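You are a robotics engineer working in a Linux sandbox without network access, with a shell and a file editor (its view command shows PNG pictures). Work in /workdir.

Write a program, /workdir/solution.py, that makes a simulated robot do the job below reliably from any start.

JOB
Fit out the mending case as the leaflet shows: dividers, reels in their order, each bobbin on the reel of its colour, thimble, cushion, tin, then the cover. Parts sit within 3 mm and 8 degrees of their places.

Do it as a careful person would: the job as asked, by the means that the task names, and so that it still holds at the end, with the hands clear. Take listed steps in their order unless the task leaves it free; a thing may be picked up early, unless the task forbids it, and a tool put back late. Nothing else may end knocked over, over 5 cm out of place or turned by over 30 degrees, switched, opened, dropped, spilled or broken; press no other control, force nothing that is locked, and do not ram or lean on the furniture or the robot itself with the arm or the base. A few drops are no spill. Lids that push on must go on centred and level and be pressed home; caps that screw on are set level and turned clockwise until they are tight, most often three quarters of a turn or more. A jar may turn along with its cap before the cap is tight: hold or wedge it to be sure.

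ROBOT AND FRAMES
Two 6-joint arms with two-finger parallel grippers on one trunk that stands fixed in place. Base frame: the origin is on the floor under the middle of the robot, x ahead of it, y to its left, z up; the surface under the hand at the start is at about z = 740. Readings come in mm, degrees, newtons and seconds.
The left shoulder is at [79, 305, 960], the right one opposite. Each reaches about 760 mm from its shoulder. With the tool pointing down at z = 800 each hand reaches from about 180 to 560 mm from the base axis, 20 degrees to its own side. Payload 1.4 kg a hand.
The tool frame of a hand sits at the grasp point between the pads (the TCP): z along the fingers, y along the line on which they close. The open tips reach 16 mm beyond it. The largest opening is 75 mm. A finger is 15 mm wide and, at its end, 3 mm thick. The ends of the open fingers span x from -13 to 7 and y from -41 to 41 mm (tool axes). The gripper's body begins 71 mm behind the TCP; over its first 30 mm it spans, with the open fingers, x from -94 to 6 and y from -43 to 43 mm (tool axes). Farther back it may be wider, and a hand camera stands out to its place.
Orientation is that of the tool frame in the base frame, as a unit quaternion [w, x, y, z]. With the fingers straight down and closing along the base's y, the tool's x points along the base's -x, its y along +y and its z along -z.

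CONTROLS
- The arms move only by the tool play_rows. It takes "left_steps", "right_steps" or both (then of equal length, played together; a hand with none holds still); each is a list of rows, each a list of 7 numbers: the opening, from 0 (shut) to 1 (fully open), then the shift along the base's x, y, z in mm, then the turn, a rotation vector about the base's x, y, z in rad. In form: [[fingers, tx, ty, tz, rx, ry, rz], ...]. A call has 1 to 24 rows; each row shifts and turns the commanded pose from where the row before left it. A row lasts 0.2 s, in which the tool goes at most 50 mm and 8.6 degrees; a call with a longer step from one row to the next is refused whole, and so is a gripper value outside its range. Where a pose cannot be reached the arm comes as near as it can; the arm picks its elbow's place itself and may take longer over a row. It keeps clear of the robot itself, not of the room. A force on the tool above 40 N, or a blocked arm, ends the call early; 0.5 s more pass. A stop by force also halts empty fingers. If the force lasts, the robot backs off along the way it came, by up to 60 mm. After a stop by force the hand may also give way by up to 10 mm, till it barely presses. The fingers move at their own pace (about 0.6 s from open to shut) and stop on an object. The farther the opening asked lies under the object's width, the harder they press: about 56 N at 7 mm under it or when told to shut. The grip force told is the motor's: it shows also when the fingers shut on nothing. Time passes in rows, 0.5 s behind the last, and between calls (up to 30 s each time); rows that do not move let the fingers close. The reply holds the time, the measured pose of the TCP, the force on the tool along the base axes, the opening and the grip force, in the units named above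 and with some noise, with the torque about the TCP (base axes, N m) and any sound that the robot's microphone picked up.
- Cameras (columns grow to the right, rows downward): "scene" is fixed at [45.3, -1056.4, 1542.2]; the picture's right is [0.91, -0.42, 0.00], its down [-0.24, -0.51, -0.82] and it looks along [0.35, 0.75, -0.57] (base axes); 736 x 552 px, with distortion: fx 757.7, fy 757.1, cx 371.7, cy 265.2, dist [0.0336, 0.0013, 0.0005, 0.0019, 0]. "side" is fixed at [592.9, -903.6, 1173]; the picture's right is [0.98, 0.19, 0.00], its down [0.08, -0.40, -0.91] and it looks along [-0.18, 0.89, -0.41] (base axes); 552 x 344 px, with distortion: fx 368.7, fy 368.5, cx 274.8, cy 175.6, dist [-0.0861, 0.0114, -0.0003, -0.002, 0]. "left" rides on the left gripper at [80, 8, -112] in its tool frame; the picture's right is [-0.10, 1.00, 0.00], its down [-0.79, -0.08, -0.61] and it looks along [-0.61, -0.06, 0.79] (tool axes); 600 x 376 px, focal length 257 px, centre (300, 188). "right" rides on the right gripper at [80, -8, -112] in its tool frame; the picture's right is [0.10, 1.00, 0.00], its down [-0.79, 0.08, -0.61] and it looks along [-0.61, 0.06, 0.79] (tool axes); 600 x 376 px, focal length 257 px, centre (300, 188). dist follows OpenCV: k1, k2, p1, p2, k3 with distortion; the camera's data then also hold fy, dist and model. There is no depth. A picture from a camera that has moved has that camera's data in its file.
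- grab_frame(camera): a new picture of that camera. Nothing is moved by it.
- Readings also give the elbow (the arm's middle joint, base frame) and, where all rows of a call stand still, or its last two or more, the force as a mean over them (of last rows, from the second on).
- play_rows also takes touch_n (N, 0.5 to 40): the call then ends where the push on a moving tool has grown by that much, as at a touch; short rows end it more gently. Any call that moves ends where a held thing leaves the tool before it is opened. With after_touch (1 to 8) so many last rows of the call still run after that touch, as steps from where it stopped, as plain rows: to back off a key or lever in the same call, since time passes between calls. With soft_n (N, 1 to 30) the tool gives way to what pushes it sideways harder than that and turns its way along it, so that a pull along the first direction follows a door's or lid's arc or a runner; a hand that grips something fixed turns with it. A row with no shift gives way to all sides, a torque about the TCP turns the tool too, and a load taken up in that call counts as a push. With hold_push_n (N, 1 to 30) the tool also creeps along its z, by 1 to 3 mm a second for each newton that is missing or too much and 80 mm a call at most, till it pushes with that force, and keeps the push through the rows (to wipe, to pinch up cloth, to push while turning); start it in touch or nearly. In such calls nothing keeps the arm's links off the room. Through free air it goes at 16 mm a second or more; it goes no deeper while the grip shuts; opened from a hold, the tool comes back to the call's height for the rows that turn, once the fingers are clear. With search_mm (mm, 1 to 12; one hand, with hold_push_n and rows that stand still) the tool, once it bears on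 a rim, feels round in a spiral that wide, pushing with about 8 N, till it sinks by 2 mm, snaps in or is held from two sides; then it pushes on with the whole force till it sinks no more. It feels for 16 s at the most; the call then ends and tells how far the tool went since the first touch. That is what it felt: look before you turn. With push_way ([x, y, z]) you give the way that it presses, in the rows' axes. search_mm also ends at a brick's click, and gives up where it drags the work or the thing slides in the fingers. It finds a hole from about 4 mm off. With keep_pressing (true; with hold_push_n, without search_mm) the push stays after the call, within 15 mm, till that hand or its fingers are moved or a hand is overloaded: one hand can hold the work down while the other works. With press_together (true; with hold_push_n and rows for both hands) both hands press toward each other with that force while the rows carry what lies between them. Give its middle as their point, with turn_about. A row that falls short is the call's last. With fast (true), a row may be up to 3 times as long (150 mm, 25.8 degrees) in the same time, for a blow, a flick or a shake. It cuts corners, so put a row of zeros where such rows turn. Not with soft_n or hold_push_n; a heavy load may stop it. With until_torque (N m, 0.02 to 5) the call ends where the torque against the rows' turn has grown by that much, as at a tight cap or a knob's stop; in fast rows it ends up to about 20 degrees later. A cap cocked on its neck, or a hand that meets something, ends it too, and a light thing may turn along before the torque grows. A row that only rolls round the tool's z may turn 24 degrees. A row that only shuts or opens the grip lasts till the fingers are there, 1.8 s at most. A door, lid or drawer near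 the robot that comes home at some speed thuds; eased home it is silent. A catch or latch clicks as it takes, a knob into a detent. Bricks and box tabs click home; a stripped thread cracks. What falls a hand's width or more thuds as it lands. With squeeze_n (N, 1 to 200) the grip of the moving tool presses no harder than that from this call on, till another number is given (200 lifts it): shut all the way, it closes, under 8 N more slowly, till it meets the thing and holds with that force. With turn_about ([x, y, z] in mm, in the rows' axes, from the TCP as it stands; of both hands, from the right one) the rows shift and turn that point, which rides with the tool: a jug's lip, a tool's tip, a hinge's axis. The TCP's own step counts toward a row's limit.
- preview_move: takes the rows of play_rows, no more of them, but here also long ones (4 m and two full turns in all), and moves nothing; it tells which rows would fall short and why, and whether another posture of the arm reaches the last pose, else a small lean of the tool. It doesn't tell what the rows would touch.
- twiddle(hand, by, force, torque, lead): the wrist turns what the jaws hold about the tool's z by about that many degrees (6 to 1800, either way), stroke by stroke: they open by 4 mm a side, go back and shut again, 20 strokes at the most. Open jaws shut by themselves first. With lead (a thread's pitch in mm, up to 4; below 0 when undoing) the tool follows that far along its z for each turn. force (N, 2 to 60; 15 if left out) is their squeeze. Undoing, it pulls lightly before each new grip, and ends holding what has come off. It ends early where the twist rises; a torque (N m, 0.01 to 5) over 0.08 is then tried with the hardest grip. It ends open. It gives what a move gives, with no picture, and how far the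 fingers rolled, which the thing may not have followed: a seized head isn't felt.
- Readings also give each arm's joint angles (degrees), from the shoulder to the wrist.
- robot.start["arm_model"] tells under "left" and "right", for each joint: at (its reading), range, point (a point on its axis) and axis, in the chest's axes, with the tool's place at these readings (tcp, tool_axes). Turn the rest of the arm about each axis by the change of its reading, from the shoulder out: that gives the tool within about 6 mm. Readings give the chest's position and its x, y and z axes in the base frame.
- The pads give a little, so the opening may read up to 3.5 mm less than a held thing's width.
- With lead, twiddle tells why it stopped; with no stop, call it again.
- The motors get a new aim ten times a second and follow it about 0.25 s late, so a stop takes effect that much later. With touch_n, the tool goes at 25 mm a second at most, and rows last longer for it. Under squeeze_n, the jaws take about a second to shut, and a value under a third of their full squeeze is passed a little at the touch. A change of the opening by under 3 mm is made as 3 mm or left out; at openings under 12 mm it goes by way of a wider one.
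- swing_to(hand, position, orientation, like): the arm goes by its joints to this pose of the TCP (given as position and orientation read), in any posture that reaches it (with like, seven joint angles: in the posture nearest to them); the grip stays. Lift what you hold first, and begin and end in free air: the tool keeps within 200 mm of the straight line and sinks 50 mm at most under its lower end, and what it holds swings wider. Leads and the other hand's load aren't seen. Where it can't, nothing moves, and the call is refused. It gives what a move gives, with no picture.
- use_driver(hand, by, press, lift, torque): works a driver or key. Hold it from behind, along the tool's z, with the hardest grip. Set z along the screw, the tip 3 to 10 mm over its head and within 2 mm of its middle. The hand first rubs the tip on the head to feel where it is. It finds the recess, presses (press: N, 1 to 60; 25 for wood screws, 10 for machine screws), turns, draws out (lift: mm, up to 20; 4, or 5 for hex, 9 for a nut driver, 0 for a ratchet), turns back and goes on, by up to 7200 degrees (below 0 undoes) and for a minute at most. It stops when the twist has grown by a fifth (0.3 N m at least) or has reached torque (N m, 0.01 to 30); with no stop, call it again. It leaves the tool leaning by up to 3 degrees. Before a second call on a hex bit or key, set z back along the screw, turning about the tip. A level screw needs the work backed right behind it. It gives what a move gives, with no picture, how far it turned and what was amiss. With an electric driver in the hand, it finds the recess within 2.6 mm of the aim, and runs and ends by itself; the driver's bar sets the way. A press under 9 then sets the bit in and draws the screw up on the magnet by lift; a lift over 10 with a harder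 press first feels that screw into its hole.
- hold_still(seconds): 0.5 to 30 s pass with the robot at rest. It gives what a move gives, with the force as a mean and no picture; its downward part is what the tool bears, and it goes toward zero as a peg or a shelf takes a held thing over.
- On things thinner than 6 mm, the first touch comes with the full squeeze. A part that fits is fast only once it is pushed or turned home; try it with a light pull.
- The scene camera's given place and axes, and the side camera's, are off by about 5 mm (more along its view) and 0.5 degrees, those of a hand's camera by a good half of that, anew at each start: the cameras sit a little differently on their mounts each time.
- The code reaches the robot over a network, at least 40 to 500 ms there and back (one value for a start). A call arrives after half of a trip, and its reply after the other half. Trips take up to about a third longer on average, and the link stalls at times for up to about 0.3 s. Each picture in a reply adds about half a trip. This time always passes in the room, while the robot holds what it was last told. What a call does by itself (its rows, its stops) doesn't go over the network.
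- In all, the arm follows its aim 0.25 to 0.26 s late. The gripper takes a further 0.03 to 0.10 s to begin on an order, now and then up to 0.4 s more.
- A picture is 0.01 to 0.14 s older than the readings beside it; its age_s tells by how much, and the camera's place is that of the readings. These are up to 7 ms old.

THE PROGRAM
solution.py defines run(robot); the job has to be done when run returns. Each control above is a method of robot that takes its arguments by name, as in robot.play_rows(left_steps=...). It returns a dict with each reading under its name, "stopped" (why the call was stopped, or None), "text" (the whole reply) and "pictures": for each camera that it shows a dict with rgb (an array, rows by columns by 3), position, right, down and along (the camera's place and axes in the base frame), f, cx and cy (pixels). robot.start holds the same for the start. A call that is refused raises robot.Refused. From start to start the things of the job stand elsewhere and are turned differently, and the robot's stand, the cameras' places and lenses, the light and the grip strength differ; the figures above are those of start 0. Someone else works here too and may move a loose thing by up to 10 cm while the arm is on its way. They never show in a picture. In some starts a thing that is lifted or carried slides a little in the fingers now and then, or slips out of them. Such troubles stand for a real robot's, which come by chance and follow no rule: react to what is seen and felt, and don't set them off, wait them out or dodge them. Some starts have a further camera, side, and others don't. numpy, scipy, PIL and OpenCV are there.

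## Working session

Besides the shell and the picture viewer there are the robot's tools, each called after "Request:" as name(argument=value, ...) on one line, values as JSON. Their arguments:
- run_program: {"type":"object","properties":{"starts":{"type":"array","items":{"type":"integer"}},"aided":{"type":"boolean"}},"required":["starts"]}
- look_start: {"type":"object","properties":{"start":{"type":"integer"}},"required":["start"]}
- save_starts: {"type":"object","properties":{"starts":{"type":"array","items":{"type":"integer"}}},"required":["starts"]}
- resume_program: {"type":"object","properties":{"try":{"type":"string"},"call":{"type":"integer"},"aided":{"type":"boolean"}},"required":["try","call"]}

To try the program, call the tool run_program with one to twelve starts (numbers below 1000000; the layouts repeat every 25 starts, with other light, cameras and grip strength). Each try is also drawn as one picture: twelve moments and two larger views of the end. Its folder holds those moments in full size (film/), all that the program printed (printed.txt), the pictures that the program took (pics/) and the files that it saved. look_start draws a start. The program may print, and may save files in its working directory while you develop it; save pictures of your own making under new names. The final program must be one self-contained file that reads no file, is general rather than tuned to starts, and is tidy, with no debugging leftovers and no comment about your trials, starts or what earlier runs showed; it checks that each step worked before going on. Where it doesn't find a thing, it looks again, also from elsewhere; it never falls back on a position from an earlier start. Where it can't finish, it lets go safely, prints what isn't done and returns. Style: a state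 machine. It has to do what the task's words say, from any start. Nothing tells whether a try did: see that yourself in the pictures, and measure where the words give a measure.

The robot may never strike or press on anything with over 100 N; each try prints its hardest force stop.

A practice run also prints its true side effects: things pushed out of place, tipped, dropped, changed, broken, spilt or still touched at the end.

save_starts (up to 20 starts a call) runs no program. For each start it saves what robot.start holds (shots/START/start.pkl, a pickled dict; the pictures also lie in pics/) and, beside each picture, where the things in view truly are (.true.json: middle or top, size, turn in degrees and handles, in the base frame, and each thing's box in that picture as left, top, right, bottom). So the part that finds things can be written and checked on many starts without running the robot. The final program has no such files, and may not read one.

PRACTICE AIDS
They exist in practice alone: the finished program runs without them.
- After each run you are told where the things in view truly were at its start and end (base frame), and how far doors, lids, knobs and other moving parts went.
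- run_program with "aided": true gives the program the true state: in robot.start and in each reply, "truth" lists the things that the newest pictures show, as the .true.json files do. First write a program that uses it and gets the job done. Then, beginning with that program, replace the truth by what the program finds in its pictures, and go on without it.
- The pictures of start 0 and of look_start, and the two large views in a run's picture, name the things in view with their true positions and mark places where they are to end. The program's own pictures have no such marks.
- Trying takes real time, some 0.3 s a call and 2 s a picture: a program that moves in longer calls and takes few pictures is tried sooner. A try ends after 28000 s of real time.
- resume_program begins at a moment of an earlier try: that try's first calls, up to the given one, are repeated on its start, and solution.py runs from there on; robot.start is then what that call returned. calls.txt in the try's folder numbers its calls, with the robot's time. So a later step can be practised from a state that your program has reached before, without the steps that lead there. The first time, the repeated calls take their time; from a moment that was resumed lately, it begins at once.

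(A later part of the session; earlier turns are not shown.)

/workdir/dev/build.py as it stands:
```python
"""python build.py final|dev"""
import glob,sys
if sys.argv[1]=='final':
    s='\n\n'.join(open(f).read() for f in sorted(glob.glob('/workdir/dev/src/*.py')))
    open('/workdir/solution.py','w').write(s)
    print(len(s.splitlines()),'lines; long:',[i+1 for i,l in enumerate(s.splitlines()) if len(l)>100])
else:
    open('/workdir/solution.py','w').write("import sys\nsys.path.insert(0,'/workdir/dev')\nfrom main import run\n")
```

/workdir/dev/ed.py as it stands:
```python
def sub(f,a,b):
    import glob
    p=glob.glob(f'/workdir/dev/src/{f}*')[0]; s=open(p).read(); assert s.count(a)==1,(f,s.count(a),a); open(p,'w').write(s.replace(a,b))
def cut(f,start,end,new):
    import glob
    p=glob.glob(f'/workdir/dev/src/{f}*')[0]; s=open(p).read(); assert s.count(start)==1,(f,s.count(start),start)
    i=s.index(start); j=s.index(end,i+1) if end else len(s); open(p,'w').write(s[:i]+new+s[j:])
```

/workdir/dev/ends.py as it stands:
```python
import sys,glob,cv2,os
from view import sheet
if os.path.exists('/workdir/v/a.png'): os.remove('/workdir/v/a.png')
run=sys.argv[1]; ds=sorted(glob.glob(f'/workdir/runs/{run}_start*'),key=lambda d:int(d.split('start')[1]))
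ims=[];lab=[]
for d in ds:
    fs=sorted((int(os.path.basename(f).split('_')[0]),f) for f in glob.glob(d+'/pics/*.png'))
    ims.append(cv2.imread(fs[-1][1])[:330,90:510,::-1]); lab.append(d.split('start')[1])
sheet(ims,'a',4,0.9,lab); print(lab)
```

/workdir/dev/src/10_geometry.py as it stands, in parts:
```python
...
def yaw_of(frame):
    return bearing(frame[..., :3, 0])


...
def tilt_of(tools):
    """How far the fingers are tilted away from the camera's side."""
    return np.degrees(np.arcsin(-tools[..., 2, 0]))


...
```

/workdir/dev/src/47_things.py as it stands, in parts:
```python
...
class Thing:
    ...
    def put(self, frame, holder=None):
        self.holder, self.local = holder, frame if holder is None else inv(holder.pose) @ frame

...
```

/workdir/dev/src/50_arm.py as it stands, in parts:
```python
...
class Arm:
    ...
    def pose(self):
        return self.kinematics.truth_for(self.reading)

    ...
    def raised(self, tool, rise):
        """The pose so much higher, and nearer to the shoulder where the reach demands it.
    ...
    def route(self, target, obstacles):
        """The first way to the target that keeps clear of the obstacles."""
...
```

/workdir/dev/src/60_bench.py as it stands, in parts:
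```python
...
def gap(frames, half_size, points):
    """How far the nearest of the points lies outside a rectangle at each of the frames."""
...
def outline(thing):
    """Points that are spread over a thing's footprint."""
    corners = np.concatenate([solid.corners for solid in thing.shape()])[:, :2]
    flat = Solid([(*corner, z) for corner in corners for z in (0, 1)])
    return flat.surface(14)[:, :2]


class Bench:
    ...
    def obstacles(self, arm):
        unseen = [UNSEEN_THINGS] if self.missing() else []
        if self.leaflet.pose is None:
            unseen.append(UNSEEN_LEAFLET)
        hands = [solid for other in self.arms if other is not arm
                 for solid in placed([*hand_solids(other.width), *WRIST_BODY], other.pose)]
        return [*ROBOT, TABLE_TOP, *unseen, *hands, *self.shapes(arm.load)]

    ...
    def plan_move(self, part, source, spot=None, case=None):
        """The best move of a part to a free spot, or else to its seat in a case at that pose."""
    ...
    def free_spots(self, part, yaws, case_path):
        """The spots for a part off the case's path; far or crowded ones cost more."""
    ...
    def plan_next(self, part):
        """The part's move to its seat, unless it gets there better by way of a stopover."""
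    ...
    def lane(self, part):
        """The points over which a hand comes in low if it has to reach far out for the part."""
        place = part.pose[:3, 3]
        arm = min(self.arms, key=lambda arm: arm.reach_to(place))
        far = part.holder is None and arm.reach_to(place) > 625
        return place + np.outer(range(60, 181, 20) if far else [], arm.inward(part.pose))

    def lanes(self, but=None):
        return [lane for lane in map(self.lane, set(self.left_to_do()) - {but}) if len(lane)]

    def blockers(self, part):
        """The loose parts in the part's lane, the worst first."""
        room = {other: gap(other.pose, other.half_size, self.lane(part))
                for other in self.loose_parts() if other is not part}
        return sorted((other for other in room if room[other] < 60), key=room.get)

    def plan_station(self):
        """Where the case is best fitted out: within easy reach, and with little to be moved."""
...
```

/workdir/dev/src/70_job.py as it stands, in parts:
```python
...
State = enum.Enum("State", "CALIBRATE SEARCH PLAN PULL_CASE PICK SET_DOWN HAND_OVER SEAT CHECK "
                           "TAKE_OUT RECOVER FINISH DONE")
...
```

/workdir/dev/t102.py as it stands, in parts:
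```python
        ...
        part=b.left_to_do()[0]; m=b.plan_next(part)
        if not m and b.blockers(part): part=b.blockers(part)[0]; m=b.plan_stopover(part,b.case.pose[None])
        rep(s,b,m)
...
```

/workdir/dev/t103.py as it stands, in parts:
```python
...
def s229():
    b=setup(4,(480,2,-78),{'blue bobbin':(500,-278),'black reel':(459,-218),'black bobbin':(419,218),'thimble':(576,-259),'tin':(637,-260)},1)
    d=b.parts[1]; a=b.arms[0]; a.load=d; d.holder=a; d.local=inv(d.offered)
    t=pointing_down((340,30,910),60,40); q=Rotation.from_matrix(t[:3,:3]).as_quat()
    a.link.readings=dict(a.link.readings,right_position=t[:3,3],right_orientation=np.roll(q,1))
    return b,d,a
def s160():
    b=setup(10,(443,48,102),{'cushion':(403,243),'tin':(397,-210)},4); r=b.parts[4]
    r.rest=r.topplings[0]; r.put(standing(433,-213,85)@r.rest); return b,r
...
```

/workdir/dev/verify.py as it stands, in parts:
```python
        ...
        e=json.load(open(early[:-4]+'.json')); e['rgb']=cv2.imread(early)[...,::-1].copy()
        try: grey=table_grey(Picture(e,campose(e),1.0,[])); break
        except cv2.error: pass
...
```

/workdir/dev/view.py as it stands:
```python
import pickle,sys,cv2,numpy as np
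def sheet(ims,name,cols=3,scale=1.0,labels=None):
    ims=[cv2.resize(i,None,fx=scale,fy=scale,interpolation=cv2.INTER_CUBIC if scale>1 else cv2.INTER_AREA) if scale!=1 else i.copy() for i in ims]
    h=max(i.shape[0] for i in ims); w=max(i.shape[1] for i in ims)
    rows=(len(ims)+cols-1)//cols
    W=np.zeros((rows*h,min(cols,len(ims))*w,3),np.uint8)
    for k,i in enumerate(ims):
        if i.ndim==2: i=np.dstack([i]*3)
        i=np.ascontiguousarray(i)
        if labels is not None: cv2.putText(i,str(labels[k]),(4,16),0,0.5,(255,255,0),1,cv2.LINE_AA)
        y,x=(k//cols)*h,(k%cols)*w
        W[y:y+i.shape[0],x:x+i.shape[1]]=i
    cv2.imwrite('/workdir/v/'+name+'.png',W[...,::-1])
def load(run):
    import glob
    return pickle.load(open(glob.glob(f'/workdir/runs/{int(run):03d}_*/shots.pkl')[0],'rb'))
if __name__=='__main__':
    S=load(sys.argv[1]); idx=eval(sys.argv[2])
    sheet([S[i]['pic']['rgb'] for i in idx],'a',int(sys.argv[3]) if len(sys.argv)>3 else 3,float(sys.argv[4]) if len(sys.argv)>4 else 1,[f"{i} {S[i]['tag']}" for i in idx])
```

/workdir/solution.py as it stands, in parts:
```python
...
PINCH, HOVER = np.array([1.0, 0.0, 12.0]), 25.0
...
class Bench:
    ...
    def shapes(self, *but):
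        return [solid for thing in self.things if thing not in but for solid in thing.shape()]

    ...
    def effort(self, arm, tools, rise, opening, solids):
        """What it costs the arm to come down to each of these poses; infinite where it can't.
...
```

View /workdir/v/a.png

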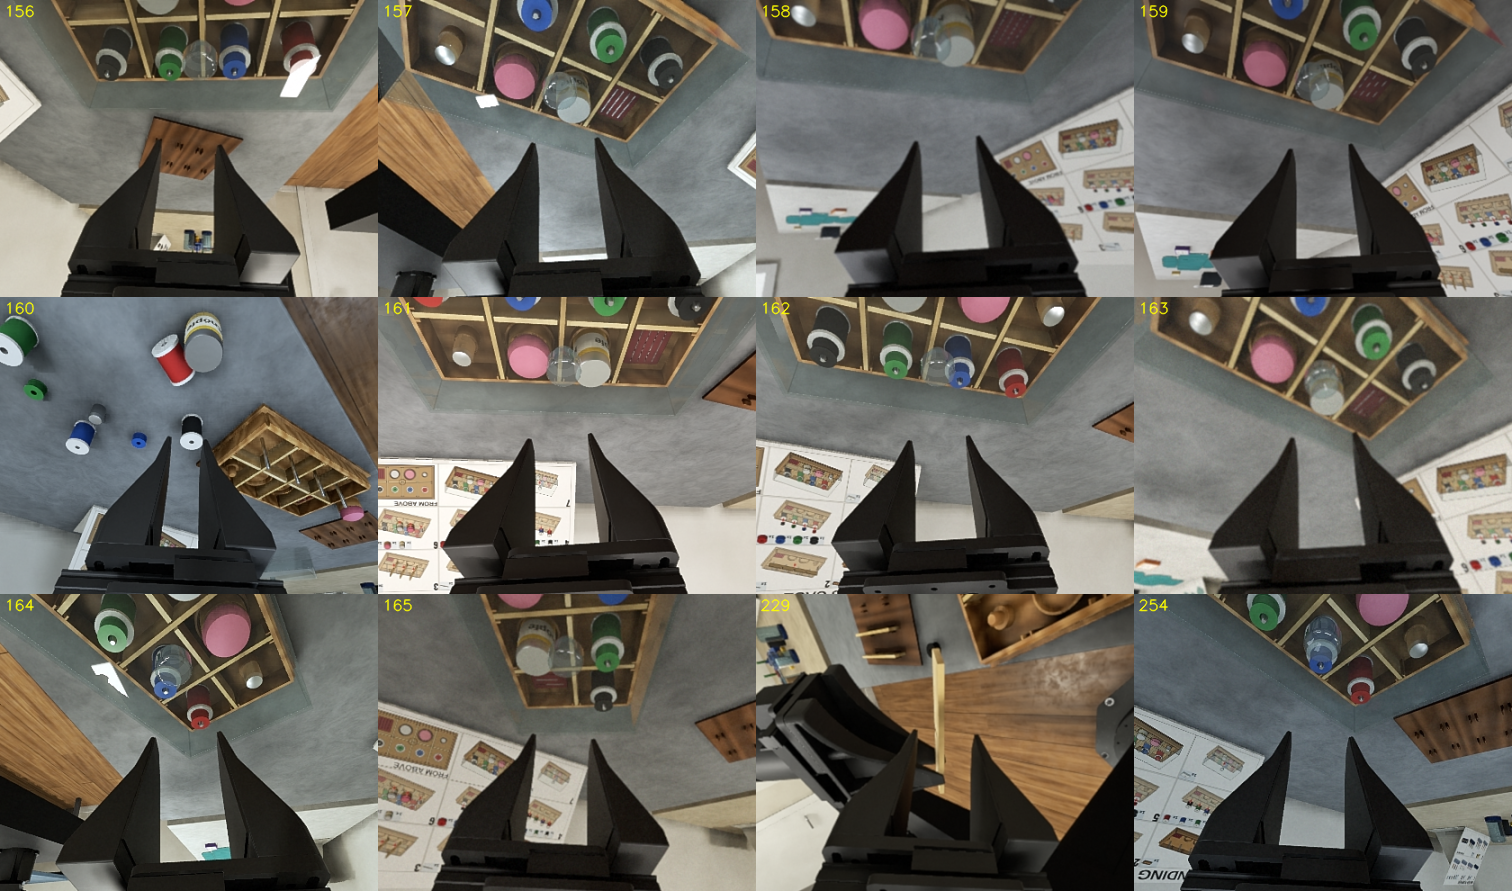

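```bash
cd /workdir/dev; cp -r src old/src_047; python - <<'E'
from ed import sub
sub('60','''    def free_spots(self, part, yaws, case_path):
        """The spots for a part off the case's path; far or crowded ones cost more."""
''','''    def free_spots(self, part, yaws, case_path, tight=False):
        """The spots for a part off the case's path; far or crowded ones cost more.

        Tight ones may lie in a lane and near to other things.
        """
''')
sub('60','''                 *((lane, 42) for lane in self.lanes(but=part))]
''','''                 *((lane, 42) for lane in self.lanes(but=part) if not tight)]
''')
sub('60','''        return spots[room > 18], cost[room > 18]

    def plan_stopover(self, part, case_path=None):
''','''        free = room > (8 if tight else 18)
        return spots[free], cost[free]

    def plan_stopover(self, part, case_path=None, tight=False):
''')
sub('60','''        spots, cost = self.free_spots(part, yaws, case_path)
        places, source = spots[:, :3, 3], part.pose[:3, 3]
''','''        spots, cost = self.free_spots(part, yaws, case_path, tight)
        if tight:
            able = [bool(self.plan_move(part, part.pose, spot)) for spot in spots]
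            spots, cost = spots[able], cost[able]
        places, source = spots[:, :3, 3], part.pose[:3, 3]
''')
sub('60','''    def cheapest_move(self, arm, part, targets, costs, state):
''','''    def plan_unloading(self, part):
        """A held part's move to a free spot, or else to a tight one."""
        return self.plan_stopover(part) or self.plan_stopover(part, tight=True)

    def cheapest_move(self, arm, part, targets, costs, state):
''')
sub('60','''        """The loose parts in the part's lane, the worst first."""
        room = {other: gap(other.pose, other.half_size, self.lane(part))
''','''        """The loose parts in the part's lane, or beside it if it is toppled, the worst first."""
        needed = outline(part) if part.toppled else self.lane(part)
        room = {other: gap(other.pose, other.half_size, needed)
''')
sub('70','''            if part.toppled or part is due and not self.grip_spoilt:
                return self.begin(part, bench.plan_next(part))
            return self.begin(part, bench.plan_stopover(part))
        for part in (part for part in bench.parts if part.toppled):
            return self.begin(part, bench.plan_next(part))
''','''            onward = part.toppled or part is due and not self.grip_spoilt
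            return self.begin(part, onward and bench.plan_next(part) or bench.plan_unloading(part))
        for part in (part for part in bench.parts if part.toppled):
            return self.tackle(part)
''')
sub('70','''        move = bench.plan_next(due)
        for part in () if move else bench.blockers(due):
            return self.begin(part, bench.plan_stopover(part))
        return self.begin(due, move)
''','''        return self.tackle(due)
''')
sub('70','''self.begin(arm.load, self.bench.plan_stopover(arm.load))''','''self.begin(arm.load, self.bench.plan_unloading(arm.load))''')
sub('70','''    def begin(self, part, move):
''','''    def tackle(self, part):
        """Begin the part's next move, or else that of a part that is in its way."""
        move = self.bench.plan_next(part)
        for other in () if move else self.bench.blockers(part):
            return self.begin(other, self.bench.plan_stopover(other))
        return self.begin(part, move)

    def begin(self, part, move):
''')
E
cat > t104.py <<'E'
from t103 import *
b,d,a=s229(); t=time.time(); m=b.plan_unloading(d); print('unload',m and (m.cost,m.target[:3,3],yaw_of(m.target),m.state),time.time()-t)
if m:
    print('route',len(a.route(a.raised(m.target@inv(d.local),30),b.obstacles(a))) if 0 else '')
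    a.load=None; d.put(m.target)
    for i in range(4):
        p=b.plan_station(); print('station',None if p is None else p[-1][:2,3])
        m=b.plan_next(d); print('next',m and (m.cost,m.arm.side,tilt_of(m.grip),m.state,m.target[:3,3]))
        if not m or m.state is State.SEAT: break
        d.put(m.target)
b,r=s160(); print('blockers',[p.name for p in b.blockers(r)])
E
timeout 100 python t104.py; sed -i 's/try: grey=table_grey(Picture(e,campose(e),1.0,\[\])); break/try:\n            grey=table_grey(Picture(e,campose(e),1.0,[]))\n            if np.isfinite(grey).all(): break/' verify.py; mkdir -p /tmp/e; cp ends/047.txt /tmp/e/; tail -1 /tmp/e/047.txt > ends/047.txt; timeout 60 python verify.py 047 2>&1 | tail -3; cp /tmp/e/047.txt ends/047.txt
```

```text
unload (np.float64(1137.2474473152877), array([ 540., -160.,  740.]), np.float64(14.999999999999998), <State.SET_DOWN: 6>) 39.47509264945984
route 
station None
next (np.float64(30.59603828014665), 'right', np.float64(15.000000000000014), <State.SEAT: 8>, array([-60.,   0.,   8.]))
blockers ['tin', 'black reel']
numpy/_core/_methods.py:136: RuntimeWarning: invalid value encountered in divide
  ret = um.true_divide(
165 worst part 1.7 mm case 0.77 cover 0.87 turn/shift [ 0.1 -0.7  0.2 -1.9 -0.  -0.2]
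```

```bash
cd /workdir/dev; python - <<'E'
from ed import sub
sub('60','''            able = [bool(self.plan_move(part, part.pose, spot)) for spot in spots]
''','''            tools = spots[:, None] @ part.turns @ inv(part.local)
            able = np.isfinite(self.effort(part.holder, tools, HOVER, part.release,
                                           self.shapes(part))).any(1)
''')
E
cat >> t104.py <<'E'
b,r=s160(); t=b.parts[14]; m=b.plan_stopover(t); a=m.arm; a.load=t; t.holder=a; t.local=inv(m.grip); s=time.time(); m=b.plan_stopover(t,tight=True); print('tight tin',m and m.target[:3,3],time.time()-s)
E
timeout 100 python t104.py; python build.py final; cd ..; diff dev/old/solution_047.py solution.py; python -c "import solution; print('imports')"; cp solution.py dev/old/solution_048.py
```

```text
unload (np.float64(1137.2474473152877), array([ 540., -160.,  740.]), np.float64(14.999999999999998), <State.SET_DOWN: 6>) 4.086652994155884
route 
station None
next (np.float64(30.59603828014665), 'right', np.float64(15.000000000000014), <State.SEAT: 8>, array([-60.,   0.,   8.]))
blockers ['tin', 'black reel']
tight tin [ 400. -300.  740.] 2.7477593421936035
2224 lines; long: []
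1622,1623c1622,1626
<     def free_spots(self, part, yaws, case_path):
<         """The spots for a part off the case's path; far or crowded ones cost more."""
---
>     def free_spots(self, part, yaws, case_path, tight=False):
>         """The spots for a part off the case's path; far or crowded ones cost more.
> 
>         Tight ones may lie in a lane and near to other things.
>         """
1631c1634
<                  *((lane, 42) for lane in self.lanes(but=part))]
---
>                  *((lane, 42) for lane in self.lanes(but=part) if not tight)]
1634c1637,1638
<         return spots[room > 18], cost[room > 18]
---
>         free = room > (8 if tight else 18)
>         return spots[free], cost[free]
1636c1640
<     def plan_stopover(self, part, case_path=None):
---
>     def plan_stopover(self, part, case_path=None, tight=False):
1642c1646,1651
<         spots, cost = self.free_spots(part, yaws, case_path)
---
>         spots, cost = self.free_spots(part, yaws, case_path, tight)
>         if tight:
>             tools = spots[:, None] @ part.turns @ inv(part.local)
>             able = np.isfinite(self.effort(part.holder, tools, HOVER, part.release,
>                                            self.shapes(part))).any(1)
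>             spots, cost = spots[able], cost[able]
1660a1670,1673
>     def plan_unloading(self, part):
>         """A held part's move to a free spot, or else to a tight one."""
>         return self.plan_stopover(part) or self.plan_stopover(part, tight=True)
> 
1731,1732c1744,1746
<         """The loose parts in the part's lane, the worst first."""
<         room = {other: gap(other.pose, other.half_size, self.lane(part))
---
>         """The loose parts in the part's lane, or beside it if it is toppled, the worst first."""
>         needed = outline(part) if part.toppled else self.lane(part)
>         room = {other: gap(other.pose, other.half_size, needed)
1902,1904c1916,1917
<             if part.toppled or part is due and not self.grip_spoilt:
<                 return self.begin(part, bench.plan_next(part))
<             return self.begin(part, bench.plan_stopover(part))
---
>             onward = part.toppled or part is due and not self.grip_spoilt
>             return self.begin(part, onward and bench.plan_next(part) or bench.plan_unloading(part))
1906c1919
<             return self.begin(part, bench.plan_next(part))
---
>             return self.tackle(part)
1917,1920c1930
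<         move = bench.plan_next(due)
<         for part in () if move else bench.blockers(due):
<             return self.begin(part, bench.plan_stopover(part))
<         return self.begin(due, move)
---
>         return self.tackle(due)
2055c2065
<                 self.begin(arm.load, self.bench.plan_stopover(arm.load))
---
>                 self.begin(arm.load, self.bench.plan_unloading(arm.load))
2128a2139,2145
> 
>     def tackle(self, part):
>         """Begin the part's next move, or else that of a part that is in its way."""
>         move = self.bench.plan_next(part)
>         for other in () if move else self.bench.blockers(part):
>             return self.begin(other, self.bench.plan_stopover(other))
>         return self.begin(part, move)
imports
```

Request:
run_program(starts=[160,229])

```text
start 160: the program ran to its end; ended at 818 s after 756 calls; force stops 0; side effects: none; picture: runs/048_start160/film.png
truly, at the start (base frame, mm): mending case middle [606.0, 48.0, 771.0], turned 102.0 degrees; long divider middle [516.0, 424.0, 758.0], turned -86.0 degrees; short divider middle [396.0, 415.0, 758.0], turned -86.0 degrees; short divider middle [436.0, 418.0, 758.0], turned -86.0 degrees; short divider middle [476.0, 421.0, 758.0], turned -86.0 degrees; red cotton reel middle [716.0, -219.0, 759.0], turned -140.0 degrees; red bobbin middle [645.0, -388.0, 746.0], turned -166.0 degrees; blue cotton reel middle [604.0, -230.0, 759.0], turned -7.0 degrees; blue bobbin middle [564.0, -165.0, 746.0], turned 130.0 degrees; green cotton reel middle [525.0, -333.0, 759.0], turned -1.0 degrees; green bobbin middle [582.0, -302.0, 746.0], turned -163.0 degrees; black cotton reel middle [486.0, -133.0, 759.0], turned 48.0 degrees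; black bobbin middle [375.0, -387.0, 746.0], turned -59.0 degrees; thimble middle [559.0, -233.0, 751.0], turned -56.0 degrees; pin cushion middle [459.0, 79.0, 760.0], turned 143.0 degrees; button tin middle [394.0, -209.0, 763.0], turned -145.0 degrees
truly, at the end (base frame, mm): mending case middle [447.0, 47.0, 771.0], turned 103.0 degrees; long divider middle [447.0, 47.0, 760.0], turned 103.0 degrees; short divider middle [434.0, 106.0, 760.0], turned -167.0 degrees; short divider middle [448.0, 47.0, 760.0], turned -167.0 degrees; short divider middle [461.0, -11.0, 760.0], turned -167.0 degrees; red cotton reel middle [434.0, -48.0, 767.0], turned -66.0 degrees; red bobbin middle [435.0, -48.0, 792.0], turned -123.0 degrees; blue cotton reel middle [422.0, 11.0, 767.0], turned 65.0 degrees; blue bobbin middle [421.0, 11.0, 792.0], turned 159.0 degrees; green cotton reel middle [409.0, 69.0, 767.0], turned 73.0 degrees; green bobbin middle [409.0, 69.0, 792.0], turned -120.0 degrees; black cotton reel middle [395.0, 128.0, 767.0], turned 106.0 degrees; black bobbin middle [395.0, 128.0, 792.0], turned 13.0 degrees; thimble middle [500.0, -33.0, 772.0], turned -29.0 degrees; pin cushion middle [487.0, 25.0, 768.0], turned 126.0 degrees; button tin middle [473.0, 83.0, 771.0], turned -87.0 degrees
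in place: long divider
in place: short divider 1
in place: short divider 2
in place: short divider 3
in place: red reel
in place: blue reel
in place: green reel
in place: black reel
in place: red bobbin
in place: blue bobbin
in place: green bobbin
in place: black bobbin
in place: thimble
in place: cushion
in place: tin
in place: cover
the case is fitted out

start 229: the program ran to its end; ended at 1244 s after 995 calls; force stops 0; side effects: none; picture: runs/048_start229/film.png
truly, at the start (base frame, mm): mending case middle [665.0, 64.0, 771.0], turned -33.0 degrees; long divider middle [551.0, 340.0, 758.0], turned -98.0 degrees; short divider middle [432.0, 358.0, 758.0], turned -98.0 degrees; short divider middle [472.0, 352.0, 758.0], turned -98.0 degrees; short divider middle [511.0, 346.0, 758.0], turned -98.0 degrees; red cotton reel middle [631.0, -191.0, 759.0], turned -146.0 degrees; red bobbin middle [534.0, -256.0, 746.0], turned -163.0 degrees; blue cotton reel middle [592.0, -301.0, 759.0], turned 93.0 degrees; blue bobbin middle [428.0, -140.0, 746.0], turned 64.0 degrees; green cotton reel middle [453.0, -288.0, 759.0], turned -54.0 degrees; green bobbin middle [699.0, -290.0, 746.0], turned -166.0 degrees; black cotton reel middle [470.0, -38.0, 759.0], turned -165.0 degrees; black bobbin middle [450.0, 102.0, 746.0], turned 116.0 degrees; thimble middle [620.0, -136.0, 751.0], turned -146.0 degrees; pin cushion middle [730.0, -137.0, 760.0], turned -78.0 degrees; button tin middle [507.0, -140.0, 763.0], turned 4.0 degrees
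truly, at the end (base frame, mm): mending case middle [487.0, 45.0, 771.0], turned -78.0 degrees; long divider middle [487.0, 44.0, 760.0], turned 102.0 degrees; short divider middle [500.0, -14.0, 760.0], turned -168.0 degrees; short divider middle [487.0, 45.0, 760.0], turned -168.0 degrees; short divider middle [475.0, 103.0, 760.0], turned -168.0 degrees; red cotton reel middle [500.0, 140.0, 767.0], turned 180.0 degrees; red bobbin middle [500.0, 139.0, 792.0], turned -120.0 degrees; blue cotton reel middle [513.0, 81.0, 767.0], turned 148.0 degrees; blue bobbin middle [512.0, 81.0, 792.0], turned 76.0 degrees; green cotton reel middle [525.0, 22.0, 767.0], turned 18.0 degrees; green bobbin middle [526.0, 22.0, 792.0], turned -121.0 degrees; black cotton reel middle [538.0, -37.0, 767.0], turned -124.0 degrees; black bobbin middle [538.0, -36.0, 792.0], turned 114.0 degrees; thimble middle [436.0, 125.0, 772.0], turned -118.0 degrees; pin cushion middle [449.0, 67.0, 768.0], turned -19.0 degrees; button tin middle [461.0, 9.0, 771.0], turned 56.0 degrees
in place: long divider
in place: short divider 1
in place: short divider 2
in place: short divider 3
in place: red reel
in place: blue reel
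in place: green reel
in place: black reel
in place: red bobbin
in place: blue bobbin
in place: green bobbin
in place: black bobbin
in place: thimble
in place: cushion
PICK: the tin is not where it was
in place: tin
in place: cover
the case is fitted out
```

```bash
cd /workdir/dev; cmp ../solution.py old/solution_048.py && echo same; cat > ends/048.txt <<'E'
160 447 47 103 434 -48 435 -48 422 11 421 11 409 69 409 69 395 128 395 128 500 -33 487 25 473 83
229 487 45 -78 500 140 500 139 513 81 512 81 525 22 526 22 538 -37 538 -36 436 125 449 67 461 9
E
timeout 60 python verify.py 048 2>&1 | grep worst; python ends.py 048; cd ..; grep -n "open(\|pickle\|truth\b\|TODO\|debug\|imwrite" solution.py | head
```

```text
same
160 worst part 1.1 mm case 0.90 cover 0.83 turn/shift [-0.2 -1.   0.7 -0.5 -1.  -0.5]
229 worst part 1.2 mm case 0.78 cover 0.56 turn/shift [-0.4  0.3  0.5  1.1 -0.1  0.2]
['160', '229']
```

View /workdir/v/a.png

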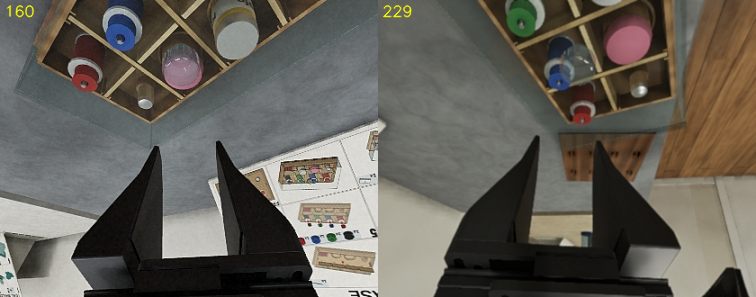

